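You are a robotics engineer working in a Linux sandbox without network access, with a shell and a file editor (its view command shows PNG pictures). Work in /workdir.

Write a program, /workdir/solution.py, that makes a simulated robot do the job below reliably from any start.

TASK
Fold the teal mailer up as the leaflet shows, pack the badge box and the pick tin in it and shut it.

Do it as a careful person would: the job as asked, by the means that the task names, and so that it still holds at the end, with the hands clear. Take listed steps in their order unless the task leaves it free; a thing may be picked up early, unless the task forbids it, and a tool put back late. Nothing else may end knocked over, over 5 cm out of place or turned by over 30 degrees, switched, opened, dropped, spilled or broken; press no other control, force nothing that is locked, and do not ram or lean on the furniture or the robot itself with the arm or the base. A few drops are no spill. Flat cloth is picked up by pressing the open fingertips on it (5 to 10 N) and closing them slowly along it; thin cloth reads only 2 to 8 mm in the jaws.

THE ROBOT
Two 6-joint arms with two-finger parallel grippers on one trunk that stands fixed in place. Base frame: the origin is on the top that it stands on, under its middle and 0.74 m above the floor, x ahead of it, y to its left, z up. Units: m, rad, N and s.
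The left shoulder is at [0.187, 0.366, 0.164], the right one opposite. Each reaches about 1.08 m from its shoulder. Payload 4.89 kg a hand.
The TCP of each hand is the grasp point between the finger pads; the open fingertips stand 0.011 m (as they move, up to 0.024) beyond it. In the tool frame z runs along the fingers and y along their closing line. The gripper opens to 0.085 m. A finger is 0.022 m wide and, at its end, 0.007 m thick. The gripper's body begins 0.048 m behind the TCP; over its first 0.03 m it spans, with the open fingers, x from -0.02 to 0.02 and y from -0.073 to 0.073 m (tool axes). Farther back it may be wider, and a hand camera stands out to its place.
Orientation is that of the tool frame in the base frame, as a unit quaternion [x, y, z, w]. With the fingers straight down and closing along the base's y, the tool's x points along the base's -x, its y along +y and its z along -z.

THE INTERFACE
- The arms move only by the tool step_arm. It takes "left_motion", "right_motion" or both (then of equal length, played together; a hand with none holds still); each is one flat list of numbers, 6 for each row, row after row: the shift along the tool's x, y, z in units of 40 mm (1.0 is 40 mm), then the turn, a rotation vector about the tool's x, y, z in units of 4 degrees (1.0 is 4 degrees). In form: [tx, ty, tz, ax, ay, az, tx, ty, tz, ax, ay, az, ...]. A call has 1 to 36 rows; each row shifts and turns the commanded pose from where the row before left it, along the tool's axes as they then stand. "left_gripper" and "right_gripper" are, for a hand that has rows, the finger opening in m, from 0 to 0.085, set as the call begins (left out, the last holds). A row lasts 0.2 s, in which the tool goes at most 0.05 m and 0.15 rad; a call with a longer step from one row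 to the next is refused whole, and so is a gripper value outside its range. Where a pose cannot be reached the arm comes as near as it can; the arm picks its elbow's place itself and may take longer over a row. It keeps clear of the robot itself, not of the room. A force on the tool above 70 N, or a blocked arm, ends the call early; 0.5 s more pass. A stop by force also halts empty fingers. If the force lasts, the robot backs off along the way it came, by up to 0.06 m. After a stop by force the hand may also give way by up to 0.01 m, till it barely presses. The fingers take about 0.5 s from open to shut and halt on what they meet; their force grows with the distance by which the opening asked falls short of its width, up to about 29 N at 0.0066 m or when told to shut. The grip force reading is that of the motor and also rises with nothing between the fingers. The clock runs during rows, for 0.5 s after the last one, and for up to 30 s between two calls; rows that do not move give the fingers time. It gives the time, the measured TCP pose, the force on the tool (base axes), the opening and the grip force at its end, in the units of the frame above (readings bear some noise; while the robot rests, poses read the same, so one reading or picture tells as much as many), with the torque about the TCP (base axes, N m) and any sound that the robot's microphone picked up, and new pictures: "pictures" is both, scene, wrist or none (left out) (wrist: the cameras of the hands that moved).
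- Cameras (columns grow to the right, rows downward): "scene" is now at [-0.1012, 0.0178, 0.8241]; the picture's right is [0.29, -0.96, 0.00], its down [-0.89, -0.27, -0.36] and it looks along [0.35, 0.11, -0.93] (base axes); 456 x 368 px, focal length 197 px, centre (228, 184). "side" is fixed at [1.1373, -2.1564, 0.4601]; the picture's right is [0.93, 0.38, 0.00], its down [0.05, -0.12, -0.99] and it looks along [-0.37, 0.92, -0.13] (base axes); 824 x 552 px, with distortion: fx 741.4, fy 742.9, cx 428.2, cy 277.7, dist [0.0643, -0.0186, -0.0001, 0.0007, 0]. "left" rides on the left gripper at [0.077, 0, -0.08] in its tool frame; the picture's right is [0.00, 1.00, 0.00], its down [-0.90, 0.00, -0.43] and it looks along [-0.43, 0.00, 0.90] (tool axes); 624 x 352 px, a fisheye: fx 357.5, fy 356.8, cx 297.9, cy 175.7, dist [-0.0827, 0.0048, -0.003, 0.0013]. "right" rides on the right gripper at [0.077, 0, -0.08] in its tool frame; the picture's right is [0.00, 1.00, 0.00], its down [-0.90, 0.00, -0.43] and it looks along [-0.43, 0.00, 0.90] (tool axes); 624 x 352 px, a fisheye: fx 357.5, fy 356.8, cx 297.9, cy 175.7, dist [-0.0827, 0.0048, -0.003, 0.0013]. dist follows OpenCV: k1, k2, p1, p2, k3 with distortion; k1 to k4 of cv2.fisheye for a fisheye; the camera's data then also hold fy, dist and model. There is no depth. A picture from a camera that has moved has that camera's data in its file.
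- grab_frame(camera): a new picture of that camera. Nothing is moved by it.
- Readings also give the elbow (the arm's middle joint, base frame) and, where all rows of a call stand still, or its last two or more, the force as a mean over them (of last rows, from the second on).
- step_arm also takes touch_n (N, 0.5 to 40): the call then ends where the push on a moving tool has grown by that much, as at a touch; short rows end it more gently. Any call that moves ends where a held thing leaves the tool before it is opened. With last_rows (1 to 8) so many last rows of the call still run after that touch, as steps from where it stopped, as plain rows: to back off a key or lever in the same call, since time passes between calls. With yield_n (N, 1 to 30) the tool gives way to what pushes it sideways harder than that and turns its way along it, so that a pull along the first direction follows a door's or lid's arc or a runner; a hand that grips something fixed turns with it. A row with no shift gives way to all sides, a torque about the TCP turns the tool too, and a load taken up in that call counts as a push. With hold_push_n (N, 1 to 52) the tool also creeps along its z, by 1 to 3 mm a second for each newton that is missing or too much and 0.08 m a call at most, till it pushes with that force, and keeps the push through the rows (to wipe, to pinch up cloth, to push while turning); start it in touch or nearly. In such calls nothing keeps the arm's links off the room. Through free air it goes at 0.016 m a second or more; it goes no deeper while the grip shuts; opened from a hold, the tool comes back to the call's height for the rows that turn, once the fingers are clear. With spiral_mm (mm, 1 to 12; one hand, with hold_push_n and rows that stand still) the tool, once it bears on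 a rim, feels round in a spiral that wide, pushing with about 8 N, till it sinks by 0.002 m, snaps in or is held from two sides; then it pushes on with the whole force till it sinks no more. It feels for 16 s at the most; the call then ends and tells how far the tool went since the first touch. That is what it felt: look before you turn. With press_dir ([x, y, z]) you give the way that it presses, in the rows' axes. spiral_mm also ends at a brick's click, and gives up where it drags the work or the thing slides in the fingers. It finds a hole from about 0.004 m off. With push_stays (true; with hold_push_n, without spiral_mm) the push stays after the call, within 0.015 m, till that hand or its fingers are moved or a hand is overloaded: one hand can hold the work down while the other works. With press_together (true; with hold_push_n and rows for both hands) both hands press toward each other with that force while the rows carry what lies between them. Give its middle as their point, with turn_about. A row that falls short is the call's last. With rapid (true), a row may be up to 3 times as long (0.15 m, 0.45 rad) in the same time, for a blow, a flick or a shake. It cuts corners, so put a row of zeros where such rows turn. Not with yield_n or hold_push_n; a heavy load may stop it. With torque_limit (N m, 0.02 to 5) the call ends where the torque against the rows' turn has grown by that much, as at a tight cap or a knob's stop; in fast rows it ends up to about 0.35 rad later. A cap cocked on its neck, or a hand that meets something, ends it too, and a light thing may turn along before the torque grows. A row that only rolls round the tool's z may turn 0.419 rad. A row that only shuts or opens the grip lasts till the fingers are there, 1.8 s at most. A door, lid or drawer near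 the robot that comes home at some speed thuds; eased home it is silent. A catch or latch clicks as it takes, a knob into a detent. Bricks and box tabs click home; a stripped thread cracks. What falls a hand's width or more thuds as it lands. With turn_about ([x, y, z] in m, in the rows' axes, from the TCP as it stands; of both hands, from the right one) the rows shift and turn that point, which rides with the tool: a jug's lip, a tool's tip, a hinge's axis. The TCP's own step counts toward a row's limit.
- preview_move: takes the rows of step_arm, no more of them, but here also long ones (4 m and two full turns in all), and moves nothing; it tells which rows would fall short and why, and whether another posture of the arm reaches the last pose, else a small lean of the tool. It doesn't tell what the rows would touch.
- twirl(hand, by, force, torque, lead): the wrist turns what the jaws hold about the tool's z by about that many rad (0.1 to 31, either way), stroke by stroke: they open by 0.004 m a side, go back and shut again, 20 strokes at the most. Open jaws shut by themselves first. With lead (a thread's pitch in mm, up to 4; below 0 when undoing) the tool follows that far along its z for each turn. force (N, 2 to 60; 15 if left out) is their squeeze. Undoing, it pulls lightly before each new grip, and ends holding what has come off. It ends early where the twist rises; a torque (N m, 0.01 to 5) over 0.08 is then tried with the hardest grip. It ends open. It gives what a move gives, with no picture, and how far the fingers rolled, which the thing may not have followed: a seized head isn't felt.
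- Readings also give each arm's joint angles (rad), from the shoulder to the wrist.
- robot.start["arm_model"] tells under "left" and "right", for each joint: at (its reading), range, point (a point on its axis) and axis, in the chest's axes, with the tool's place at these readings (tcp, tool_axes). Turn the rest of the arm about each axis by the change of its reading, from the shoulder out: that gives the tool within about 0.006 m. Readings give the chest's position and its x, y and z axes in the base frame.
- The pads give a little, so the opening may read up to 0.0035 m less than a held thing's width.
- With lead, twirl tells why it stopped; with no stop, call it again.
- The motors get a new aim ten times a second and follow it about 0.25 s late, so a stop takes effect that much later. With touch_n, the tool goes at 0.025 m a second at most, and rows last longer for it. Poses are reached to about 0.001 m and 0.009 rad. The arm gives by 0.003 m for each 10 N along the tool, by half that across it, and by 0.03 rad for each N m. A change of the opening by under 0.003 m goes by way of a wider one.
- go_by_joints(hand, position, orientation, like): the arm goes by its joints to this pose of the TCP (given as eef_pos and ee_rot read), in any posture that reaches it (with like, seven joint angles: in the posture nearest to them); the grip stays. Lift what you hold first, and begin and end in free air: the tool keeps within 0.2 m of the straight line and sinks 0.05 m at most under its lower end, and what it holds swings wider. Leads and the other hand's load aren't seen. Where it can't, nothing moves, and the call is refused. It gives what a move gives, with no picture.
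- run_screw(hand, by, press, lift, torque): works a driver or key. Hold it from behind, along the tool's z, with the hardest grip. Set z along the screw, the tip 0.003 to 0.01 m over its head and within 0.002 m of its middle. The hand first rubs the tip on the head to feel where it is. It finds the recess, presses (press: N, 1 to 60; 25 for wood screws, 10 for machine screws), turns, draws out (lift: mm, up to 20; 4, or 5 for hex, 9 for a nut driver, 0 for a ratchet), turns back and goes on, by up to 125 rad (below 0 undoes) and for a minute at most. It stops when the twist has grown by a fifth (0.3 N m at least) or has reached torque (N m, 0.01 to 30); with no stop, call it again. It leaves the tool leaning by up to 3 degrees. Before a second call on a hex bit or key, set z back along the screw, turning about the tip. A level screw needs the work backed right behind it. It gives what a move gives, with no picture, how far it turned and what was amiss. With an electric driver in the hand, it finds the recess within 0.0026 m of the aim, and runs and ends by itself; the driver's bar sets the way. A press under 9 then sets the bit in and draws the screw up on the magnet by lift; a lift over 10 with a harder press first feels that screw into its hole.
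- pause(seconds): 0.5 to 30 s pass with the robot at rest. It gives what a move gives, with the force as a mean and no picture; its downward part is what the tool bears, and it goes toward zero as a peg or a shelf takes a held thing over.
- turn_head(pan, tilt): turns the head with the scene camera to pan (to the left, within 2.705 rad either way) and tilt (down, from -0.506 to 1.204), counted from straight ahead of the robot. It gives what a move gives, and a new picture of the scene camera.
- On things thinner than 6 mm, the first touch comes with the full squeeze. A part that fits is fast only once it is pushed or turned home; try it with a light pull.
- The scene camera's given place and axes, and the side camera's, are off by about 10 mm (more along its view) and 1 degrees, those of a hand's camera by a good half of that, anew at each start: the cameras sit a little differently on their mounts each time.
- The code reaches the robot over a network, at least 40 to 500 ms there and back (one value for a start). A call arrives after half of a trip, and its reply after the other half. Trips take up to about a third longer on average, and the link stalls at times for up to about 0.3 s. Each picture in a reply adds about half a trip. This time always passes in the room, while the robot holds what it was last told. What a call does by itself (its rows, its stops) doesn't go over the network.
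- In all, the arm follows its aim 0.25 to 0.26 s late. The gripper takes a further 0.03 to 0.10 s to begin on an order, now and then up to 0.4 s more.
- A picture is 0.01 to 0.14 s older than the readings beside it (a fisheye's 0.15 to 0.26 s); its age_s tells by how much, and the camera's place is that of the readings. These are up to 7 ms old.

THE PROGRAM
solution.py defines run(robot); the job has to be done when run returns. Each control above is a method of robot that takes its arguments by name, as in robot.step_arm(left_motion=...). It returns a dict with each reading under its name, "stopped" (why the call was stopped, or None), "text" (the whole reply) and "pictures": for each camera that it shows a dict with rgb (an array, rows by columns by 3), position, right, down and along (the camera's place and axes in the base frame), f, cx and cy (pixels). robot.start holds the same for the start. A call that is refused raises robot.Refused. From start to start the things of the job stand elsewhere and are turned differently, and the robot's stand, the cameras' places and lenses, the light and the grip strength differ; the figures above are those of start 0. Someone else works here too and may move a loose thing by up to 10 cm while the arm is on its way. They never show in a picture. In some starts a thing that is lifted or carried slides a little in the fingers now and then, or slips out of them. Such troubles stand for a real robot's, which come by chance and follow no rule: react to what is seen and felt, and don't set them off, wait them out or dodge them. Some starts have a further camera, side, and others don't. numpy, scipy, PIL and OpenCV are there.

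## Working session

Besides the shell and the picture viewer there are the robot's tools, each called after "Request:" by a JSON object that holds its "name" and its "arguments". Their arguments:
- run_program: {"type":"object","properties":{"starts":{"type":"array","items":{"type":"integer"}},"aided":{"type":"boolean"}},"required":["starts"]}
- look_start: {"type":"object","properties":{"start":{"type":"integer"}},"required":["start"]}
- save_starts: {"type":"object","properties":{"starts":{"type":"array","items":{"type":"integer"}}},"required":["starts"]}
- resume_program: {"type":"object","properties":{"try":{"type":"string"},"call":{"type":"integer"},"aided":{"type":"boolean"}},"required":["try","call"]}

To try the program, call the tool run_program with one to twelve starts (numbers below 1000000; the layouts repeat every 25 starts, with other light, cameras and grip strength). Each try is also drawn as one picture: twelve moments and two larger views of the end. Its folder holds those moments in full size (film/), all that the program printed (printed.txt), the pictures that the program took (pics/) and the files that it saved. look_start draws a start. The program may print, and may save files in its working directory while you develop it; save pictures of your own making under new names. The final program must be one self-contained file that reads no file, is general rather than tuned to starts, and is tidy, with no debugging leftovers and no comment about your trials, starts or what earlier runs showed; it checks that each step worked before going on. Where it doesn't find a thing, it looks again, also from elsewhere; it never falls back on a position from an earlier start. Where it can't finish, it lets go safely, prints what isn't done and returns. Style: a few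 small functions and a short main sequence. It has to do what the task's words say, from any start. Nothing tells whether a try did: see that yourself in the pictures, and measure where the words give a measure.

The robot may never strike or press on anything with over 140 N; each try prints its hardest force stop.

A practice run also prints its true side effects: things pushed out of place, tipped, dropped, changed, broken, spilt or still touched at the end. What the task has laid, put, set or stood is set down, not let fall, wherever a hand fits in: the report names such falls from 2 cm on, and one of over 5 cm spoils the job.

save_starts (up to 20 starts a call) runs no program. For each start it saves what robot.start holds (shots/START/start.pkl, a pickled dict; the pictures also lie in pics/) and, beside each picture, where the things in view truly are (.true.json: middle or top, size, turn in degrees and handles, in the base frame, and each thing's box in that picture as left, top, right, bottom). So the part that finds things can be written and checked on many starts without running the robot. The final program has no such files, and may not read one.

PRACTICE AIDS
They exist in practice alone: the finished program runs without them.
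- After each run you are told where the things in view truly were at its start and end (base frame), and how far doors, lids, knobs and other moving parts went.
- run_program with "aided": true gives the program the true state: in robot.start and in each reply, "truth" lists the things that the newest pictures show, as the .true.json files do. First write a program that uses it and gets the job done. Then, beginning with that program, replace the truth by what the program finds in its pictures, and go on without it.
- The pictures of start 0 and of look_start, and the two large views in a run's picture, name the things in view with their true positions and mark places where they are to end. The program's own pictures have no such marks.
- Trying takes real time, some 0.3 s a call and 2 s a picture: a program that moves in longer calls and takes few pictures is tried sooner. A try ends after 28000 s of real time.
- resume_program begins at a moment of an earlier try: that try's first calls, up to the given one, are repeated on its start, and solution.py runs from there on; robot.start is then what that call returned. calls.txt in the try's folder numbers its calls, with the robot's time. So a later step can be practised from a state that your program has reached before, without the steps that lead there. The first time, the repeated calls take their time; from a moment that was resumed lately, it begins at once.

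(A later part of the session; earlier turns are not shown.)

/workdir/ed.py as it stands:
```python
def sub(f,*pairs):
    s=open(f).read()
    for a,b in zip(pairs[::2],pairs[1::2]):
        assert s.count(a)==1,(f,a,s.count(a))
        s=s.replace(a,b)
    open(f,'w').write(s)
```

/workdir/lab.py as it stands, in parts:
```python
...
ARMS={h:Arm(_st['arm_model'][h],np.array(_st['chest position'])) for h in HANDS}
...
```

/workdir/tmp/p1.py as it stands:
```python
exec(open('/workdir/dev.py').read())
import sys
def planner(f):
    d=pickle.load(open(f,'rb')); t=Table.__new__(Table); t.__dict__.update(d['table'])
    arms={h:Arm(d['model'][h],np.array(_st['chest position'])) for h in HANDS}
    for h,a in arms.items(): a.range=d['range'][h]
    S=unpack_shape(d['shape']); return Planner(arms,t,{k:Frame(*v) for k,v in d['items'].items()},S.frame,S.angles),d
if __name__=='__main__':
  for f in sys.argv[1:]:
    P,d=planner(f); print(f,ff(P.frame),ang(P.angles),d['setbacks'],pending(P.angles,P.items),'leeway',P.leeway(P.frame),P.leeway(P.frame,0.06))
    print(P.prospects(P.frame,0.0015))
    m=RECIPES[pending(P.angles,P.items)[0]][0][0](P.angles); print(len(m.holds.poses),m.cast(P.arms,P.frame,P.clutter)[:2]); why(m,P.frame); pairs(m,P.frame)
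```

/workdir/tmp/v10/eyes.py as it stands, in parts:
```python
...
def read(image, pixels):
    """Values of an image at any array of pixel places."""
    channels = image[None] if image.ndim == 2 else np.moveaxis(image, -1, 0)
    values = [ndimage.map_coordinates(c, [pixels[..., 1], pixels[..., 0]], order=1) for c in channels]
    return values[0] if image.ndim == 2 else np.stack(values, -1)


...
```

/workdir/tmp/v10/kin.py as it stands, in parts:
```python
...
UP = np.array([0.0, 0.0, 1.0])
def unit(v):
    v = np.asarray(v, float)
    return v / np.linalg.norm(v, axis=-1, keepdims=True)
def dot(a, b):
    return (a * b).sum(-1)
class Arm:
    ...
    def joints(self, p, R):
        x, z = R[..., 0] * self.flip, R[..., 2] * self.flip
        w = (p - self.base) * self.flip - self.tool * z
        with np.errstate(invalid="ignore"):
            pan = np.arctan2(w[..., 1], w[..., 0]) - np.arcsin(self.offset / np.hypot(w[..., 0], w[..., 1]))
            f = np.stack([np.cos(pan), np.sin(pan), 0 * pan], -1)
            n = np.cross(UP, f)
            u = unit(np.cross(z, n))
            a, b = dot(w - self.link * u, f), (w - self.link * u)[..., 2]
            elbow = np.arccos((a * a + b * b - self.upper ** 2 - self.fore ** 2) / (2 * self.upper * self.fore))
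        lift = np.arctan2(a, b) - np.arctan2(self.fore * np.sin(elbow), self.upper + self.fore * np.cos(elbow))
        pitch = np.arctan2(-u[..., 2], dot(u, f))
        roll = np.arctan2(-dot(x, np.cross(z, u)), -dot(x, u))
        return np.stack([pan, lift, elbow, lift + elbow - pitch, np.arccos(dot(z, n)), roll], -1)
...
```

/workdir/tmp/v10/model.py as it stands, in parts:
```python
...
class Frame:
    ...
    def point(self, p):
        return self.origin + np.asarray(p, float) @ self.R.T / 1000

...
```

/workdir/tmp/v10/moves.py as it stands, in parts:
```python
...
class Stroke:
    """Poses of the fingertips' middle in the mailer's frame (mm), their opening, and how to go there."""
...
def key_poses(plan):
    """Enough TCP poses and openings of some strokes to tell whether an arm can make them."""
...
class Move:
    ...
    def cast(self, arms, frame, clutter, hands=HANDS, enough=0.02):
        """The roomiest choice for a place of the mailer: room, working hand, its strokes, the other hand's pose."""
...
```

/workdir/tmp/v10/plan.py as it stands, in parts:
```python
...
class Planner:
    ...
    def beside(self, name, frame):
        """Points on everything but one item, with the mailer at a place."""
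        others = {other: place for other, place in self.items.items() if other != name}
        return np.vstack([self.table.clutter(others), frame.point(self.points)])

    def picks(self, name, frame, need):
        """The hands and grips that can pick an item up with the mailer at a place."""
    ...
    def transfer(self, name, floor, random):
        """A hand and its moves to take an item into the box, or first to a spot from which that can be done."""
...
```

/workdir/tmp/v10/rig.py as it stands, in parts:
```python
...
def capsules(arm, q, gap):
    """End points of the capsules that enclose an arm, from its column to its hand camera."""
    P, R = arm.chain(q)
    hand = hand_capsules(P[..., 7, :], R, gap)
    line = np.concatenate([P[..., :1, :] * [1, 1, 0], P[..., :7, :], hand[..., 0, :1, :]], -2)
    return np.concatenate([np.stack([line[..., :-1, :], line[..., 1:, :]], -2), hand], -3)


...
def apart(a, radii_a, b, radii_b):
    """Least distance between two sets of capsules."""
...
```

```bash
cd /workdir; sed -n "/=== call 527$/,/=== call/p" runs/086_start3117/log.txt | cut -c1-330; echo; sed -n "/=== call 531$/,/=== call/p" runs/086_start3109/log.txt | cut -c1-330; echo; cat runs/086_start3109/printed.txt | sed -n '16,30p' | cut -c1-260; echo; cat runs/086_start3111/printed.txt | cut -c1-260 | head -30; tail -20 runs/086_start3111/log.txt | cut -c1-300
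```

```text
=== call 527
pick  r (0.114 0.282 7) to (0.230 0.220 5)
  535 - r (-0 -2 105) g68 F(-0 0 1)   
    text: right hand out of reach, approached as far as the arm can: row 2 (row 2: the arm would meet the robot's body; short by 0.005 m and 0.0 rad)
  536 - r (1 -0 62) g68 F(0 -0 0)   
[the right hand stopped: fell short]
-> 96% () err(-0.0 0.9 -0.1)
  fit 0.4s true B=86 tuck=10 eF+=89 o+=90 t+=93 i+=86 eF-=89 o-=90 t-=86 i-=93
packed 1 badge(3 -6 12 0 0) pick (289 59 8 88 0)
  now (0.219 0.006 99) F=85 B=85 tuck=8 L+ L- t=1076 cpu=1
=== call 549

=== call 531
pick  l (0.184 0.345 78) to (0.140 0.210 10)
  549 - l (-1 0 105) g69 F(-0 0 0)   
    text: left hand out of reach, approached as far as the arm can: row 2 (row 2: the arm would meet the robot's body; short by 0.021 m and 0.0 rad)
  550 - l (0 -1 78) g69 F(-1 1 0)   
[the left hand stopped: fell short]
-> 96% () err(-1.1 1.0 -0.2)
  fit 0.4s true B=85 tuck=12 eF+=89 o+=90 t+=94 i+=86 eF-=89 o-=90 t-=93 i-=86
packed 1 badge(3 -9 12 0 0) pick (389 -21 8 -22 0)
  now (0.225 -0.036 100) F=85 B=85 tuck=12 L+ L- t=1180 cpu=2
=== call 563

471 wall- r54 -> 97% (103 0) err(-0.6 0.6 -0.3) F=85 B=85 L-
501 pack badge l (0.204 -0.328 -180) to box -> 96% () err(-1.0 1.1 -0.2) packed 1 badge(3 -9 12 0 0) pick (389 -21 8 -22 0)
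531 pack pick  l (0.184 0.345 78) to (0.140 0.210 10) [the left hand stopped: fell short] -> 96% () err(-1.1 1.0 -0.2) packed 1 badge(3 -9 12 0 0) pick (389 -21 8 -22 0)
563 pack pick  l (0.183 0.346 78) to (0.120 0.200 32) [the left hand stopped: fell short] -> 96% () err(-0.9 1.1 -0.1) packed 1 badge(3 -9 12 0 0) pick (389 -21 8 -22 0)
593 slide l41 -> 95% () err(-0.4 0.7 -0.4) (0.180 -0.004 104)
610 pack pick  l (0.183 0.347 79) to (0.110 0.240 23) [the left hand stopped: fell short] -> 96% () err(-0.2 0.8 -0.4) packed 1 badge(2 -9 12 0 0) pick (344 -85 8 -26 0)
642 pack pick  r (0.182 0.347 78) to (0.150 0.230 176) -> 96% () err(-0.5 0.9 -0.4) packed 1 badge(2 -9 12 0 0) pick (233 -27 8 -18 0)
677 pack pick  r (0.153 0.226 86) to box -> 96% () err(-0.2 1.0 -0.1) packed 2 badge(2 -9 12 0 0) pick (-0 -6 28 0 0)
709 w+ l21 -> 96% (16) err(-0.7 0.8 -0.3) tuck8/11 w+=100
733 w- r41 -> 96% (18) err(-1.3 1.0 -0.3) w-=96
756 bend r31 -> 93% (54) err(-0.6 0.8 -0.5) tuck=58
782 shut r23 -> 96% (32 0) err(-0.8 0.5 0.3) lid88/91 lid=88 tuck=91
The mailer is folded, packed and shut.
real 2417 sim 1761 calls 810

survey 10 (0.061 -0.148 -84) err(-1.6 3.1 -0.6) leaflet (0.555 -0.150 -96) badge(0.188 0.240 135) pick (0.249 -0.599 81) pan (-170 170) (-170 170) | cal 8 err(0.4 -0.4 -0.2) (99 95 96 98 99 99 99 98)
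54 slide r5 -> 98% () err(0.1 -1.2 -0.2) (0.168 -0.160 -17)
72 tuck l55 -> 99% (64) err(-0.4 -1.0 -0.2) tuck=46
111 slide l44 -> 98% () err(-0.0 -0.8 -0.1) (0.214 -0.102 7)
133 B l32 -> 96% (0) err(-0.2 -1.0 -0.1) B=87 tuck=11 eB+=-13 eB-=-13
167 F r32 [the right hand stopped: stopped in row 5 (right hand): the force on the tool passed its limit at 70 N (the rea] -> 98% (56) err(-0.2 -1.1 -0.2)
193 F r33 -> 91% (55) err(-0.1 -0.9 -0.2) eF--7/-10 F=86 eF+=-10 eF-=-7
234 eB+ l19 -> 92% (18) err(-0.2 -0.7 -0.2) eB+78/82 eB+=78
260 ? l14

Traceback (most recent call last):
  File "<string>", line 120, in dev_run
  File "job.py", line 317, in run
  File "<string>", line 110, in advance
  File "job.py", line 307, in advance
  File "job.py", line 281, in work
  File "job.py", line 111, in look
  File "job.py", line 52, in watch_from
  File "job.py", line 48, in watch
  File "job.py", line 26, in views
  File "<string>", line 53, in view
  File "job.py", line 22, in view
  File "<string>", line 34, in __init__
  File "eyes.py", line 22, in __init__
ValueError: cannot convert float NaN to integer

real 992 sim 657 calls 282
l19
  plan 0 ('(-25 -15 6)', '(-0.7 -0.7 -0.1)', '(-0.21 0.00)')
  247 - r (-24 -13 9) g0 F(0 1 0) eB-=-12  
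  248 - r (-24 -15 4) g0 F(-4 2 41)   
  249 0 l (95 90 21) g0 F(-1 -0 -0)  H41/28 
  250 1 l (47 37 22) g0 F(0 -1 -0) B=77 eB+=154 F=72 H44/27 
  251 2 l (137 -4 76) g0 F(0 -0 -0) eB+=82 H44/27 
-> 92% (18) err(-0.2 -0.7 -0.2) eB+78/82
  fit 2.4s true F=72 B=77 tuck=10 eF+=-11 eB+=82
  now (0.213 -0.097 6) F=71 B=76 tuck=11 eF+=-13 eB+=78 eF-=-9 eB-=-13 t=595 cpu=7
=== call 260
l14
  plan 0 ('(-50 -15 6)', '(-0.7 0.7 -0.1)', '(-0.21 0.00)')
  272 - r (-49 -13 10) g0 F(-1 0 -0)   
  273 - r (-49 -15 3) g0 F(-3 -2 41)   
  274 0 l (91 -96 19) g0 F(-0 0 -0)  H44/27 
  275 1 l (46 -34 20) g0 F(0 1 0) F=77 eF+=166 H45/27 
  276 2 l (110 -19 88) g0 F(-1 0 0) eF+=88 H45/27 
    text: right hand out of reach, approached as far as the arm can: row 29 (row 29: joint 3 at its end (1 is at the shoulder); short by 0.021 m and 0.07 rad)
  now (0.213 -0.097 6) F=71 B=76 tuck=11 eF+=86 eB+=78 eF-=-9 eB-=-13 t=657 cpu=5
```

```bash
cd /workdir; cat runs/086_start3105/printed.txt | cut -c1-260 | head -20; ls runs/086_start3105 | head -60; grep -h -o "text:.*" runs/08[46]*/log.txt | cut -c1-200 | sed 's/[0-9.]\+/N/g' | sort | uniq -c | sort -rn | head -20
```

```text
survey 10 (0.271 0.135 125) err(2.4 -3.1 0.3) leaflet (-0.220 0.147 86) badge(0.177 -0.256 169) pick (0.265 0.400 108) pan (-170 170) (-170 170) | cal 8 err(-0.6 0.4 -0.0) (96 98 97 99 96 98 97 98)
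54 slide r22 -> 97% () err(-1.0 -0.6 -0.1) (0.330 0.126 72)
75 tuck l25 -> 97% (60) err(-1.5 0.1 -0.1) tuck=44
111 B l37 -> 98% (0) err(-1.1 -0.6 -0.0) B=86 tuck=13 eB+=-13 eB-=-13
143 F r41 -> 98% (95) err(-0.6 0.4 0.3) F=85 eF+=-11 eF-=-10
177 eB+ l23 -> 88% (22) err(-0.8 -0.3 0.2) tuck14/11 eB+=79
198 eF+ l17 -> 97% (9) err(-1.0 0.4 0.1) tuck15/11 eF+83/86 -> 96% (22) err(-1.1 0.2 0.1) eF+83/86 eF+=83
225 eB- r22 -> 94% (22) err(-0.4 0.1 0.1) eB-=79
244 eF- r40 -> 95% (8) err(-0.5 0.1 -0.0) eF-83/86 -> 96% (17) err(-1.0 -0.1 -0.0) eF-89/86 eF-=89
271 wall+ l16 -> 96% (97 2) err(-0.7 0.9 0.1) eF-90/86 F=84 B=85 L+
332 wall- r30 -> 97% (101 0) err(-1.0 0.6 0.1) F=85 B=86 L-
382 pack badge l (0.172 -0.261 168) to box [the left hand stopped: stopped in row 1 (left hand): the force on the tool changed by as much as was asked; th] -> 97% () err(-1.0 0.8 0.3) packed 0 badge(-475 22 9 90 0) pick (236 151 8 39 0)
410 ?
Not done: pack and what follows.
[there is no place for the mailer where the arms can work on it]
real 1434 sim 830 calls 410
calls.txt
film
film.png
log.txt
pics
printed.txt
solution.py
state0054.pkl
state0075.pkl
state0111.pkl
state0143.pkl
state0177.pkl
state0198.pkl
state0225.pkl
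state0244.pkl
state0271.pkl
state0332.pkl
state0382.pkl
state0410.pkl
v0032_01survey.pkl
v0054_02calib.pkl
v0062_03hover.pkl
v0075_04look.pkl
v0082_05hover.pkl
v0111_06look.pkl
v0120_07hover.pkl
v0143_08look.pkl
v0149_09hover.pkl
v0177_10look.pkl
v0184_11hover.pkl
v0198_12look.pkl
v0205_13hover.pkl
v0220_14look.pkl
v0225_15look.pkl
v0231_16hover.pkl
v0244_17look.pkl
v0253_18hover.pkl
v0266_19look.pkl
v0271_20look.pkl
v0280_21hover.pkl
v0332_22look.pkl
v0340_23hover.pkl
v0382_24look.pkl
v0410_25look.pkl
v0410_26pack.pkl
     14 text: right hand out of reach, approached as far as the arm can: row N (row N: the arm would meet the robot's body; short by N m and N rad)
      9 text: left hand out of reach, approached as far as the arm can: row N (row N: the arm would meet the robot's body; short by N m and N rad)
      1 text: right hand out of reach, approached as far as the arm can: row N (row N: joint N at its end (N is at the shoulder); short by N m and N rad)
```

```bash
cd /workdir; export OMP_NUM_THREADS=1 OPENBLAS_NUM_THREADS=1; cat > tmp/q1.py <<'EOF'
exec(open('/workdir/tmp/p1.py').read().split("if __name__")[0])
def near(A,q,gap):
    L=capsules(A,q,gap); out=[]
    for a in range(2,13):
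        for b in range(4): out.append((round(1000*apart(L[a:a+1],LINK_RADII[a:a+1],POST[b:b+1],POST_RADII[b:b+1])),'post',a,b))
    for a in range(5,13):
        for b in range(0,4):
            if a-b>2: out.append((round(1000*apart(L[a:a+1],LINK_RADII[a:a+1],L[b:b+1],LINK_RADII[b:b+1])),'own',a,b))
    return sorted(out)[:5]
for f,z in(('runs/086_start3117/state0527.pkl',62),('runs/086_start3109/state0531.pkl',78)):
    P,d=planner(f); name=min(P.items)
    hand,pick,put,spot=P.transfer(name,20,np.random.default_rng(0))
    c=pick.cast(P.arms,P.items[name],P.beside(name,P.frame),[hand]); plan=c[2]
    print(f,hand,c[0],ff(P.items[name]),plan[0].gap,plan[0].way(P.items[name])[0][1].round(2))
    A=P.arms[hand]; R=plan[0].poses[0][1]
    for zz in(105,z,35,5):
        p,Q=Stroke([(zz*UP,R)],plan[0].gap*1000).way(P.items[name])[0]; q=A.joints(p,Q)
        print(zz,fv(np.degrees(q)),near(A,q,plan[0].gap))
    for h,span,tilt,al in P.picks(name,P.frame,0): print('  ',h,span,tilt,round(1000*P.moves[span,tilt].cast(P.arms,P.items[name],P.beside(name,P.frame),[h])[0]))
    print({h:(fv(d['aim'][h][0],2)) for h in HANDS})
EOF
python tmp/q1.py; grep -H -B2 "meet the robot's body" runs/08[46]*/log.txt | grep -v "3117\|3109" | cut -c1-230
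```

```text
runs/086_start3117/state0527.pkl right 0.01674334216431199 (0.114 0.282 7) 0.068 [[ 0.64  0.12 -0.76]
 [ 0.08 -0.99 -0.1 ]
 [-0.77  0.   -0.64]]
105 (61 46 64 74 52 -139) [(56, 'post', 3, 1), (60, 'post', 2, 1), (127, 'post', 2, 0), (163, 'post', 3, 0), (201, 'post', 4, 1)]
62 (61 48 66 79 52 -139) [(53, 'post', 3, 1), (57, 'post', 2, 1), (117, 'post', 2, 0), (151, 'post', 3, 0), (200, 'post', 4, 1)]
35 (61 50 67 82 52 -139) [(52, 'post', 3, 1), (55, 'post', 2, 1), (110, 'post', 2, 0), (142, 'post', 3, 0), (198, 'post', 4, 1)]
5 (61 52 68 85 52 -139) [(50, 'post', 3, 1), (53, 'post', 2, 1), (101, 'post', 2, 0), (131, 'post', 3, 0), (197, 'post', 4, 1)]
   right 46 35 9
   right 46 -35 9
   right 46 50 17
   right 46 -50 17
   right 75 0 7
   left 75 35 12
   left 75 -35 17
{'left': '(0.34 0.17 0.34)', 'right': '(0.38 -0.11 0.34)'}
runs/086_start3109/state0531.pkl left 0.015160256200502056 (0.184 0.345 78) 0.068 [[-0.13 -0.98  0.16]
 [-0.63  0.21  0.75]
 [-0.77  0.   -0.64]]
105 (45 -20 148 94 130 135) [(34, 'own', 11, 0), (47, 'own', 9, 1), (49, 'own', 11, 1), (51, 'own', 9, 0), (79, 'own', 8, 0)]
78 (45 -16 150 102 130 135) [(34, 'own', 11, 0), (51, 'own', 9, 0), (51, 'own', 9, 1), (57, 'own', 11, 1), (79, 'own', 8, 0)]
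35 (45 -6 154 115 130 135) [(34, 'own', 11, 0), (51, 'own', 9, 0), (64, 'own', 5, 2), (64, 'own', 6, 2), (67, 'own', 5, 0)]
5 (45 2 156 125 130 135) [(34, 'own', 11, 0), (51, 'own', 9, 0), (53, 'own', 5, 2), (53, 'own', 6, 2), (54, 'own', 5, 0)]
   right 46 35 11
   right 46 -35 0
   left 46 50 15
   left 46 -50 15
   right 75 20 22
   left 75 35 8
   right 75 35 28
   right 75 -35 20
   left 75 50 9
   right 75 50 17
   left 75 -50 16
   right 75 -50 29
{'left': '(0.34 0.13 0.34)', 'right': '(0.39 -0.15 0.34)'}
runs/084_start1400/log.txt-  114 - r (138 -19 13) g0 F(-0 0 -1)  M(2 -0 0 0)
runs/084_start1400/log.txt-  115 - r (136 -20 6) g0 F(1 3 42)  M(2 1 0 0)
runs/084_start1400/log.txt:    text: left hand out of reach, approached as far as the arm can: row 5 (row 5: the arm would meet the robot's body; short by 0.006 m and 0.0 rad)
runs/084_start1400/log.txt:    text: left hand out of reach, approached as far as the arm can: row 1 (row 1: the arm would meet the robot's body; short by 0.006 m and 0.0 rad)
runs/084_start1400/log.txt:    text: left hand out of reach, approached as far as the arm can: row 1 (row 1: the arm would meet the robot's body; short by 0.006 m and 0.0 rad)
--
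runs/084_start1400/log.txt-badge r (0.117 -0.269 150) to (0.200 -0.180 79)
runs/084_start1400/log.txt-  542 - r (0 -0 105) g72 F(-1 0 -1) t-=80 M(2 -0 0 0)
runs/084_start1400/log.txt:    text: right hand out of reach, approached as far as the arm can: row 3 (row 3: the arm would meet the robot's body; short by 0.003 m and 0.0 rad)
--
runs/084_start1400/log.txt-pick  r (0.192 0.377 125) to (0.100 0.230 17)
runs/084_start1400/log.txt-  600 - r (-0 1 105) g85 F(1 -0 0)  M(2 0 -0 0)
runs/084_start1400/log.txt:    text: right hand out of reach, approached as far as the arm can: row 2 (row 2: the arm would meet the robot's body; short by 0.013 m and 0.0 rad)
--
runs/084_start1400/log.txt-pick  r (0.191 0.383 124) to (0.100 0.230 12)
runs/084_start1400/log.txt-  628 - r (-1 -0 105) g85 F(1 0 -0)  M(2 0 -0 0)
runs/084_start1400/log.txt:    text: right hand out of reach, approached as far as the arm can: row 2 (row 2: the arm would meet the robot's body; short by 0.014 m and 0.0 rad)
--
runs/084_start1400/log.txt-pick  r (0.191 0.384 124) to (0.070 0.200 131)
runs/084_start1400/log.txt-  650 - r (-1 0 105) g85 F(0 0 0)  M(2 0 -0 0)
runs/084_start1400/log.txt:    text: right hand out of reach, approached as far as the arm can: row 2 (row 2: the arm would meet the robot's body; short by 0.013 m and 0.0 rad)
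--
runs/084_start1400/log.txt-pick  r (0.191 0.384 124) to (0.090 0.230 174)
runs/084_start1400/log.txt-  672 - r (0 0 105) g85 F(-1 0 -0)  M(2 0 -0 0)
runs/084_start1400/log.txt:    text: right hand out of reach, approached as far as the arm can: row 2 (row 2: the arm would meet the robot's body; short by 0.015 m and 0.0 rad)
--
runs/084_start1400/log.txt-pick  r (0.191 0.384 124) to (0.110 0.230 153)
runs/084_start1400/log.txt-  693 - r (0 -1 107) g85 F(-0 0 -0)  M(2 0 -0 0)
runs/084_start1400/log.txt:    text: right hand out of reach, approached as far as the arm can: row 2 (row 2: the arm would meet the robot's body; short by 0.014 m and 0.0 rad)
--
runs/084_start1400/log.txt-pick  r (0.191 0.384 124) to (0.090 0.200 40)
runs/084_start1400/log.txt-  716 - r (-1 -0 105) g85 F(0 -0 -0)  M(2 0 -0 0)
runs/084_start1400/log.txt:    text: right hand out of reach, approached as far as the arm can: row 2 (row 2: the arm would meet the robot's body; short by 0.014 m and 0.0 rad)
--
runs/084_start1507/log.txt-  118 - r (138 -19 13) g0 F(-1 -0 0)  
runs/084_start1507/log.txt-  119 - r (135 -21 -3) g0 F(6 3 27) B=-13 F=6 lid=-8 o+=-5 tuck=43 M(5 -6 1 28)
runs/084_start1507/log.txt:    text: left hand out of reach, approached as far as the arm can: row 5 (row 5: the arm would meet the robot's body; short by 0.006 m and 0.0 rad)
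runs/084_start1507/log.txt:    text: left hand out of reach, approached as far as the arm can: row 1 (row 1: the arm would meet the robot's body; short by 0.008 m and 0.017 rad)
runs/084_start1507/log.txt:    text: left hand out of reach, approached as far as the arm can: row 1 (row 1: the arm would meet the robot's body; short by 0.009 m and 0.017 rad)
--
--
--
--
runs/086_start3110/log.txt-r2
runs/086_start3110/log.txt-  plan 1 ('(50 -15 3)', '(1.0 0.0 0.0)', '(-0.00 -0.00)')
runs/086_start3110/log.txt:    text: right hand out of reach, approached as far as the arm can: row 9 (row 9: the arm would meet the robot's body; short by 0.012 m and 0.035 rad)
--
--
--
--
--
--
```

```bash
cd /workdir; export OMP_NUM_THREADS=1 OPENBLAS_NUM_THREADS=1; cat > tmp/q2.py <<'EOF'
exec(open('/workdir/tmp/p1.py').read().split("if __name__")[0])
import glob,re
for pf in sorted(glob.glob('runs/08[46]*/printed.txt')):
    for l in open(pf):
        m=re.match(r'(\d+) pack (badge|pick) +([lr]) \((\S+) (\S+) (\S+)\) to (box|\()',l)
        if not m: continue
        x,y=float(m[4]),float(m[5]); dist=np.hypot(x-0.06,abs(y)-0.42)
        if dist>0.21: continue
        P,d=planner(pf.replace('printed.txt',f'state{int(m[1]):04d}.pkl')); name=min(P.items)
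        try: hand,pick,put,spot=P.transfer(name,20,np.random.default_rng(0))
        except Stuck: continue
        c=pick.cast(P.arms,P.items[name],P.beside(name,P.frame),[hand]); plan=c[2]; A=P.arms[hand]
        p,R,gap=key_poses(plan); fr=P.items[name]; q=A.joints(fr.point(p*1000),fr.R@R); L=capsules(A,q,gap)
        b=P.arms['left' if y>0 else 'right'].base; col=np.array([[b*[1,1,0],b*[1,1,0]+[0,0,0.05]]])
        ds=[round(1000*apart(L[:,a:a+1],LINK_RADII[a:a+1],col,np.array([0.07])).min()) for a in range(7,13)]
        print(pf[5:18],m[1],m[2],m[3],hand[0],'own' if (hand=='left')==(y>0) else 'oth',f'{dist*1000:.0f}',f'g{plan[0].gap*1000:.0f}',f'tilt{np.degrees(np.arccos(-R[0,2,2])):.0f}',f'room{c[0]*1000:.0f}',ds,'SHORT' if 'short' in l else '')
EOF
python tmp/q2.py
```

```text
084_start1400 527 badge r r own 161 g72 tilt50 room16 [131, 88, 54, 43, 111, 128] 
084_start1400 594 pick r r oth 139 g85 tilt20 room2 [101, 60, 38, 26, 95, 109] SHORT
084_start1400 620 pick r r oth 136 g85 tilt20 room0 [100, 59, 39, 26, 91, 109] SHORT
084_start1400 665 pick r r oth 136 g85 tilt20 room0 [101, 59, 40, 26, 92, 110] SHORT
084_start1401 432 badge l l oth 175 g72 tilt0 room34 [103, 75, 77, 111, 82, 128] 
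084_start1401 467 pick r r oth 154 g68 tilt20 room26 [132, 89, 94, 73, 87, 146] 
084_start1401 502 pick r r oth 198 g68 tilt0 room23 [123, 98, 69, 144, 75, 94] 
084_start1608 394 badge l l oth 172 g72 tilt0 room15 [100, 72, 45, 51, 118, 114] 
084_start1712 415 badge l l oth 140 g72 tilt20 room8 [117, 73, 70, 80, 51, 128] 
084_start1712 456 badge l l oth 175 g72 tilt0 room18 [103, 75, 48, 54, 121, 117] 
084_start1712 492 pick r r oth 126 g68 tilt20 room13 [103, 58, 49, 32, 70, 112] 
084_start1712 527 pick r r oth 199 g68 tilt0 room37 [123, 98, 67, 73, 144, 100] 
084_start1814 409 pick r r oth 194 g68 tilt0 room40 [119, 94, 69, 138, 75, 80] 
084_start1915 401 badge l r own 172 g72 tilt35 room2 [160, 114, 88, 121, 64, 114] 
084_start1915 421 badge l l oth 143 g72 tilt20 room26 [122, 77, 84, 72, 65, 134] 
084_start1915 472 badge l l oth 166 g72 tilt0 room4 [95, 66, 70, 100, 74, 119] 
084_start1915 505 pick r r oth 177 g68 tilt20 room22 [137, 100, 77, 71, 124, 148] 
084_start2016 390 badge l l oth 179 g72 tilt0 room37 [106, 78, 72, 77, 118, 129] 
084_start2016 423 pick l l own 207 g68 tilt20 room23 [178, 139, 140, 121, 142, 195] 
084_start2121 434 badge l l oth 176 g72 tilt0 room34 [103, 76, 64, 117, 69, 124] 
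084_start2323 600 badge l l oth 180 g72 tilt0 room38 [106, 79, 92, 106, 96, 132] 
084_start2323 648 pick r r oth 151 g85 tilt20 room19 [120, 79, 70, 53, 98, 133] 
084_start2404 408 badge l l oth 160 g72 tilt20 room35 [127, 87, 71, 58, 107, 138] 
086_start3102 402 badge l l oth 182 g72 tilt20 room21 [118, 88, 52, 56, 131, 123] 
086_start3102 471 pick r r oth 208 g68 tilt0 room28 [131, 107, 71, 155, 77, 132] 
086_start3103 564 badge l l oth 205 g72 tilt0 room56 [127, 103, 92, 145, 98, 151] 
086_start3103 595 pick r r oth 154 g68 tilt20 room18 [130, 87, 89, 68, 89, 143] 
086_start3105 382 badge l l oth 194 g72 tilt0 room32 [118, 93, 61, 67, 141, 95] 
086_start3107 407 badge l l oth 166 g72 tilt0 room24 [95, 66, 77, 94, 81, 120] 
086_start3107 448 pick r r oth 136 g68 tilt35 room15 [149, 95, 86, 47, 81, 150] 
086_start3107 490 pick r r oth 194 g68 tilt0 room20 [119, 93, 83, 133, 89, 58] 
086_start3109 501 badge l l oth 171 g72 tilt0 room5 [100, 71, 64, 111, 69, 122] 
086_start3109 531 pick l l own 145 g68 tilt50 room15 [135, 86, 57, 95, 34, 131] SHORT
086_start3109 563 pick l l own 144 g68 tilt50 room13 [133, 85, 55, 94, 33, 129] SHORT
086_start3109 610 pick l l own 143 g68 tilt50 room14 [133, 85, 55, 93, 32, 129] SHORT
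086_start3109 642 pick r l own 142 g68 tilt50 room12 [132, 84, 54, 93, 31, 128] 
086_start3110 458 badge l l oth 184 g72 tilt0 room11 [110, 83, 49, 55, 132, 95] 
086_start3110 496 pick r r oth 129 g68 tilt20 room14 [109, 63, 63, 42, 67, 119] 
086_start3110 527 pick r r oth 187 g68 tilt0 room26 [114, 87, 56, 62, 133, 90] 
086_start3117 461 badge l l oth 152 g72 tilt20 room36 [130, 87, 93, 73, 85, 144] 
086_start3117 527 pick r r oth 148 g68 tilt50 room17 [130, 84, 52, 35, 98, 126] SHORT
086_start3117 549 pick r r oth 148 g68 tilt50 room17 [131, 85, 54, 36, 98, 128] SHORT
086_start3117 590 pick r r oth 148 g68 tilt50 room18 [132, 85, 54, 36, 98, 128] SHORT
086_start3117 611 pick r r oth 148 g68 tilt50 room16 [130, 84, 52, 35, 98, 126] SHORT
086_start3117 651 pick r r oth 148 g68 tilt50 room15 [128, 82, 50, 34, 97, 124] SHORT
086_start3117 673 pick r r oth 149 g68 tilt50 room17 [130, 84, 52, 35, 98, 126] SHORT
086_start3120 457 badge l l oth 199 g72 tilt0 room52 [123, 99, 93, 98, 138, 148] 
086_start3124 469 badge l l oth 181 g72 tilt0 room34 [108, 81, 64, 124, 70, 128] 
```

```bash
cd /workdir; export OMP_NUM_THREADS=1 OPENBLAS_NUM_THREADS=1; python - <<'EOF'
from ed import sub
sub('kin.py',
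'''        with np.errstate(invalid="ignore"):
            pan = np.arctan2(w[..., 1], w[..., 0]) - np.arcsin(self.offset / np.hypot(w[..., 0], w[..., 1]))
            f = np.stack([np.cos(pan), np.sin(pan), 0 * pan], -1)
            n = np.cross(UP, f)
            u = unit(np.cross(z, n))
            a, b = dot(w - self.link * u, f), (w - self.link * u)[..., 2]
            elbow = np.arccos((a * a + b * b - self.upper ** 2 - self.fore ** 2) / (2 * self.upper * self.fore))
''','''        pan = np.arctan2(w[..., 1], w[..., 0]) - np.arcsin(np.minimum(self.offset / np.hypot(w[..., 0], w[..., 1]), 1))
        f = np.stack([np.cos(pan), np.sin(pan), 0 * pan], -1)
        n = np.cross(UP, f)
        u = unit(np.cross(z, n))
        a, b = dot(w - self.link * u, f), (w - self.link * u)[..., 2]
        elbow = np.arccos(np.clip((a * a + b * b - self.upper ** 2 - self.fore ** 2) / (2 * self.upper * self.fore), -1, 1))
''')
EOF
python - <<'EOF'
exec(open('/workdir/lab.py').read())
for h,a in ARMS.items(): print(h,a.range,a.offset,a.link,a.upper,a.fore,a.tool,a.base)
EOF
for f in runs/086_start31{09,10,18,24,03}/printed.txt; do grep -H "wall" $f | cut -c1-150; done
```

```text
left [[-2.967  2.967]
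 [-1.658  1.955]
 [ 0.035  2.862]
 [-1.152  4.765]
 [-2.967  2.967]
 [-3.054  3.054]] 0.13398389364715013 0.09999042266360021 0.4250083935022644 0.3920103187059078 0.24212673999999998 [0.06  0.42  0.164]
right [[-2.967  2.967]
 [-1.658  1.955]
 [ 0.035  2.862]
 [-1.152  4.765]
 [-2.967  2.967]
 [-3.054  3.054]] 0.1339845009629618 0.09998129349187213 0.4250760235191256 0.3920159278966964 0.24212042999999997 [ 0.06  -0.42   0.164]
runs/086_start3109/printed.txt:311 wall+ l7 -> 95% (13 15 30) err(-0.4 0.1 -0.2) tuck17/12 eF-82/86 eF+83/87 F=86 B=84 eF+=70 eB+=81 o+=52 t+=49 i+=52
runs/086_start3109/printed.txt:368 wall+ l7 -> 94% (98 2) err(-0.7 -0.2 -0.2) tuck17/12 eF-82/86 F=86 B=84 L+
runs/086_start3109/printed.txt:421 wall- r23 -> 96% (16 15 34) err(-0.2 0.6 0.3) eF-81/86 F=85 B=85 eF-=70 eB-=81 o-=50 t-=54 i-=54
runs/086_start3109/printed.txt:471 wall- r54 -> 97% (103 0) err(-0.6 0.6 -0.3) F=85 B=85 L-
runs/086_start3110/printed.txt:296 wall+ l16 -> 86% (13 1 26) err(-0.0 1.0 0.5) tuck16/11 w+0/-19 i+61/50 t+42/51 eF-83/86 eF+83/88 F=86 B=88 eF+=70 e
runs/086_start3110/printed.txt:353 wall+ l16 -> 87% (98 2) err(-0.8 0.8 0.4) tuck16/11 w+0/-19 eF-82/86 F=85 B=87 L+
runs/086_start3110/printed.txt:406 wall- r24 -> 90% (101 0) err(-0.1 1.0 -0.4) w+0/-19 F=85 B=87 L-
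runs/086_start3118/printed.txt:306 wall+ l7 -> 94% (10 15 27) err(1.1 0.9 0.2) i+63/53 t+50/55 eF-77/80 eF+80/84 -> 93% (21 32 52) err(0.6 0.8 0.1) i+
runs/086_start3118/printed.txt:373 wall+ l6 -> 97% (99 2) err(0.8 0.7 0.1) tuck16/13 eF-76/80 F=86 B=87 L+
runs/086_start3118/printed.txt:410 wall- r36 -> 94% (9 15 33) err(0.9 1.1 0.3) i-54/48 t-50/57 -> 93% (19 15 83) err(0.8 1.1 0.3) i-52/48 t-52/57 F=85
runs/086_start3118/printed.txt:465 wall- r36 -> 95% (26 16 0) err(0.9 1.8 0.2) t-82/70 eF-73/90 F=84 B=87 eF-=70 eB-=81 o-=89 t-=82 i-=67
runs/086_start3118/printed.txt:497 wall- r39 -> 98% (103 0) err(0.3 1.1 -0.2) F=85 B=86 L-
runs/086_start3124/printed.txt:306 wall+ l16 -> 92% (9 15 27) err(-0.6 -0.0 0.4) eF+80/85 eB+79/82 -> 91% (17 32 52) err(-0.2 -0.0 0.3) i+49/46 eF+80/
runs/086_start3124/printed.txt:369 wall+ l16 -> 95% (94 2) err(-0.5 0.0 0.4) tuck15/12 eF-82/86 F=84 B=85 L+
runs/086_start3124/printed.txt:419 wall- r21 -> 90% (79 0) err(-0.4 1.1 0.0) F=82 B=85 L-
runs/086_start3103/printed.txt:296 wall+ l16 [the left hand stopped: stopped in row 10 (right hand): the force on the tool passed its limit at 70 N (t
runs/086_start3103/printed.txt:341 wall+ l16 -> 94% (13 15 26) err(-0.6 0.5 -0.1) i+21/41 t+74/56 eF-81/85 eF+70/86 F=85 B=86 eF+=70 eB+=82 o+=51 t+=7
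runs/086_start3103/printed.txt:379 wall+ l16 -> 94% (10 16 31) err(-0.6 0.7 0.2) i+18/49 t+83/56 eF-80/85 eF+70/86 -> 92% (19 32 59) err(-0.8 0.4 0.1)
runs/086_start3103/printed.txt:421 wall+ l16 -> 96% (95 2) err(-1.0 0.1 0.4) tuck16/13 eF-80/85 F=85 B=86 L+
runs/086_start3103/printed.txt:461 wall- r9 [the right hand slid off the card] -> 96% (28 5 54) err(-0.6 0.6 -0.2) tuck16/13 eF-80/85 F=85 B=86 eF-=70
runs/086_start3103/printed.txt:524 wall- r12 -> 96% (103 0) err(-1.0 0.4 -0.3) tuck16/13 F=85 B=85 L-
```

```bash
cd /workdir; show(){ echo "## $1 $2"; sed -n "/=== call $2$/,/=== call/p" runs/086_start$1/log.txt | grep -E "^  [0-9]+ [0-9]+ |heard" | tail -$3 | cut -c1-130; }; show 3109 311 19; show 3109 368 13; show 3109 421 16; show 3109 471 13; show 3118 410 13;  show 3118 465 13; show 3105 271 19;
```

```text
## 3109 311
  341 15 l (72 0 65) g0 F(-0 2 16) i+=50 t+=51 H41/28 
  343 16 l (69 -0 62) g0 F(0 1 12) i+=37 t+=84 H41/28 
  344 17 l (106 0 131) g0 F(-1 0 0) eF+=87 t+=47 H41/28 
  345 18 l (46 102 248) g0 F(1 0 1) B=87 eB+=84 H42/28 
  346 19 l (59 -74 46) g0 F(-0 -0 -1) o+=50 H40/28 
  347 20 l (59 -61 47) g0 F(0 -3 -1) F=92 H41/28 
  348 21 l (59 -89 97) g0 F(1 1 -0) F=88 H41/28 
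  349 22 l (116 10 56) g85 F(0 0 0) i+=45 o+=41 t+=57 H40/28 
  350 23 l (52 10 74) g85 F(2 1 -0) B=85 eB+=89 eF+=89 i+=36 o+=89 t+=47 H42/28 
  351 24 l (59 10 69) g66 F(1 0 -0)  H41/28 
  352 25 l (67 11 64) g49 F(1 1 -0)  H40/28 
  353 26 l (60 37 44) g49 F(1 0 1) i+=53 t+=71 H41/28 
  354 27 l (66 37 39) g37 F(2 1 2) i+=61 t+=77 H41/28 
  355 28 l (71 36 37) g28 F(2 0 3) i+=67 t+=83 H41/28 
  356 29 l (75 36 34) g20 F(2 0 1) i+=74 t+=89 H41/28 
  357 30 l (77 36 35) g18 F(-4 -2 4) i+=82 t+=84 H41/28 
  358 31 l (77 36 35) g16 F(-3 0 5) i+=89 t+=80 H40/28 
  359 32 l (78 36 35) g16 F(-5 5 35)  H40/28 
  360 33 l (79 38 93) g26 F(-1 0 -0) eB+=83 eF+=87 i+=52 o+=52 t+=50 H41/28 
## 3109 368
  385 4 l (116 9 53) g85 F(-0 -0 1) i+=54 H44/28 
  386 5 l (52 9 71) g85 F(1 2 -0) B=85 eB+=89 eF+=89 i+=52 o+=88 H43/28 
  387 6 l (59 9 66) g66 F(1 -0 -1)  H44/28 
  388 7 l (67 9 62) g49 F(1 1 -1)  H44/28 
  389 8 l (61 34 41) g49 F(0 0 1) i+=65 t+=63 H44/28 
  391 9 l (66 36 37) g37 F(-0 -1 1) i+=73 t+=68 H45/28 
  392 10 l (72 36 34) g28 F(-1 -1 1) i+=79 t+=74 H45/28 
  393 11 l (76 36 31) g19 F(1 -0 2) i+=86 t+=79 H44/28 
  394 12 l (78 36 32) g14 F(-4 1 0) i+=100 t+=73 H44/28 
  395 13 l (80 36 32) g10 F(-1 -2 1) i+=109 t+=69 H43/28 
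    heard: click, click
  396 14 l (80 34 18) g10 F(1 3 34) i+=89 t+=92 H44/28 
  397 15 l (81 37 92) g26 F(-0 -1 1)  H43/28 
## 3109 421
  447 10 r (-77 -0 70) g0 F(0 0 4) i-=66 t-=17 H43/84 M(1 -2 0 0)
  448 11 r (-72 -1 62) g0 F(-1 3 14) i-=33 t-=88 H43/84 M(1 -2 0 0)
  450 12 r (-70 -1 61) g0 F(-0 3 16) o-=89 t-=95 H43/84 M(1 -2 0 0)
  451 13 r (-105 0 130) g0 F(-1 -0 0) t-=54 H43/84 M(1 -2 0 0)
  452 14 r (-117 9 56) g85 F(-1 0 0) eB-=83 eF-=86 i-=39 o-=50 t-=61 H43/84 M(1 -2 0 0)
  453 15 r (-52 10 73) g85 F(-2 -0 1) eB-=89 eF-=89 i-=36 o-=86 t-=54 H43/84 M(1 -2 0 0)
  454 16 r (-59 11 68) g66 F(-0 1 -0)  H43/84 
  455 17 r (-67 11 63) g48 F(-1 -0 -1)  H43/84 
  456 18 r (-60 36 42) g48 F(-0 -1 0) i-=49 o-=89 t-=78 H42/84 
  457 19 r (-66 36 37) g38 F(0 -0 0) i-=54 t-=86 H42/84 
  458 20 r (-70 36 34) g27 F(-0 2 2) i-=61 t-=93 H42/84 
  459 21 r (-74 36 33) g20 F(6 1 2) i-=67 t-=95 H42/84 
  460 22 r (-76 35 33) g18 F(11 1 4) i-=82 t-=85 H43/84 M(1 -2 0 0)
  461 23 r (-77 35 34) g15 F(10 0 7) i-=97 t-=75 H42/84 M(1 -2 0 0)
  462 24 r (-77 35 32) g15 F(9 3 33)  H42/84 M(1 -2 0 0)
  463 25 r (-80 40 92) g26 F(-1 0 -0) eB-=83 i-=55 o-=51 t-=55 H43/84 M(1 -2 0 0)
## 3109 471
  482 0 r (-118 12 53) g85 F(-1 1 0) eF-=86 H42/85 
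  483 1 r (-52 11 73) g85 F(-1 0 1) eB-=89 eF-=89 o-=86 H43/85 
  484 2 r (-60 11 68) g66 F(-1 -1 0)  H43/85 
  485 3 r (-68 10 63) g49 F(-1 0 1)  H43/85 
  486 4 r (-61 36 42) g49 F(-0 1 0) i-=63 o-=89 t-=65 H44/85 
  487 5 r (-65 37 37) g37 F(1 0 1) i-=70 t-=71 H43/85 
  488 6 r (-71 36 35) g27 F(1 1 1) i-=77 t-=77 H43/85 
  489 7 r (-75 37 33) g18 F(-1 0 2) i-=84 t-=82 H43/85 
  490 8 r (-77 36 33) g14 F(4 -0 3) i-=98 t-=74 H43/85 
  491 9 r (-79 36 33) g10 F(2 1 3) i-=108 t-=72 H43/85 
    heard: click, click
  492 10 r (-79 34 18) g10 F(1 2 34) i-=86 t-=94 H42/85 
  493 11 r (-80 37 93) g26 F(-1 -0 -0)  H42/85 
## 3118 410
  438 13 r (-105 -1 129) g0 F(-0 1 -0) t-=55 H42/84 M(0 -2 -0 1)
  439 14 r (-117 12 55) g85 F(0 -0 -0) eB-=82 eF-=82 i-=32 o-=38 t-=72 H42/84 M(0 -2 -0 0)
  440 15 r (-52 11 74) g85 F(-1 1 -0) eB-=89 eF-=89 i-=25 o-=86 t-=54 H42/84 M(0 -2 -0 1)
  441 16 r (-61 11 67) g66 F(-1 -0 0)  H42/84 M(0 -2 -0 1)
  442 17 r (-68 11 63) g49 F(-0 1 1) t-=58 H42/84 M(0 -2 -0 1)
  443 18 r (-61 36 41) g49 F(-0 -1 1) i-=38 o-=89 t-=88 H42/84 
  444 19 r (-66 36 37) g36 F(0 1 1) i-=43 t-=96 H43/84 
  446 20 r (-71 36 34) g28 F(2 -1 2) i-=53 t-=99 H42/84 
  447 21 r (-74 36 32) g21 F(7 0 7) i-=63 H42/84 
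  448 22 r (-75 36 33) g19 F(14 -0 5) i-=76 t-=88 H42/84 
  449 23 r (-76 36 33) g18 F(11 -0 4) i-=83 t-=84 H42/84 M(0 -2 -0 0)
  450 24 r (-77 35 32) g17 F(13 5 34) i-=88 t-=81 H41/84 M(0 -2 -0 0)
  451 25 r (-77 40 95) g26 F(1 0 0) eB-=84 i-=48 o-=51 t-=57 H42/84 M(0 -2 -0 1)
## 3118 465
  477 0 r (-116 12 54) g85 F(0 -0 -0) eF-=83 H42/84 
  478 1 r (-51 11 73) g85 F(-0 -0 1) eB-=90 eF-=90 o-=90 H43/84 
  479 2 r (-58 11 67) g67 F(-1 1 0)  H42/84 
  480 3 r (-66 11 63) g49 F(-2 -0 1)  H42/84 
  481 4 r (-60 35 42) g50 F(-1 -1 0) i-=57 t-=68 H42/84 
  483 5 r (-67 36 37) g37 F(-1 -1 1) i-=64 t-=76 H42/84 
  484 6 r (-71 37 34) g28 F(0 -0 0) i-=70 t-=83 H42/84 
  485 7 r (-75 37 32) g20 F(-1 1 2) i-=77 t-=88 H42/84 
  486 8 r (-77 37 33) g16 F(4 1 4) i-=91 t-=78 H42/84 
  487 9 r (-79 37 33) g12 F(1 3 4) i-=105 t-=71 H42/84 
  488 10 r (-80 35 20) g10 F(0 4 33) i-=108 H47/84 
  489 11 r (-80 37 95) g26 F(1 1 -0)  H42/84 
## 3105 271
  305 16 l (70 -1 62) g0 F(0 2 17) eB+=92 t+=84 H42/29 
  306 17 l (106 0 130) g0 F(0 -0 -0) t+=47 H43/29 
  307 18 l (45 102 244) g0 F(0 -0 1) B=87 eB+=83 eB-=79 eF+=86 H43/29 
  308 19 l (59 -73 45) g0 F(0 0 0) o+=48 H42/29 
  309 20 l (60 -61 46) g0 F(0 -1 -1) F=92 H43/28 
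  310 21 l (60 -90 96) g0 F(-0 -0 -0) F=88 H42/28 
  311 22 l (117 10 56) g85 F(-0 -0 1) i+=46 o+=41 t+=56 H43/28 
  312 23 l (52 10 73) g85 F(2 0 0) B=84 eB+=89 eF+=89 i+=38 o+=88 t+=47 H42/28 
  313 24 l (60 10 67) g66 F(0 -0 1)  H43/28 
  314 25 l (68 10 62) g48 F(-0 1 -0)  H42/28 
  315 26 l (62 36 42) g49 F(-1 -0 0) i+=56 t+=71 H43/28 
  317 27 l (67 36 37) g37 F(-1 0 0) i+=62 t+=78 H43/28 
  319 28 l (71 36 34) g28 F(2 -2 -1) i+=68 t+=84 H43/28 
  320 29 l (75 36 35) g20 F(2 1 7) i+=76 o+=90 t+=87 H42/28 
  321 30 l (78 36 35) g16 F(-3 2 9) i+=91 t+=78 H42/28 
  322 31 l (80 36 35) g9 F(2 3 11) F=86 i+=110 t+=70 H42/28 M(0 -2 0 0)
    heard: click, click
  323 32 l (80 35 22) g10 F(4 2 32) i+=99 t+=81 H42/28 M(0 -2 0 0)
  324 33 l (82 38 94) g26 F(0 -0 -0)  H43/28 M(0 -2 0 0)
```

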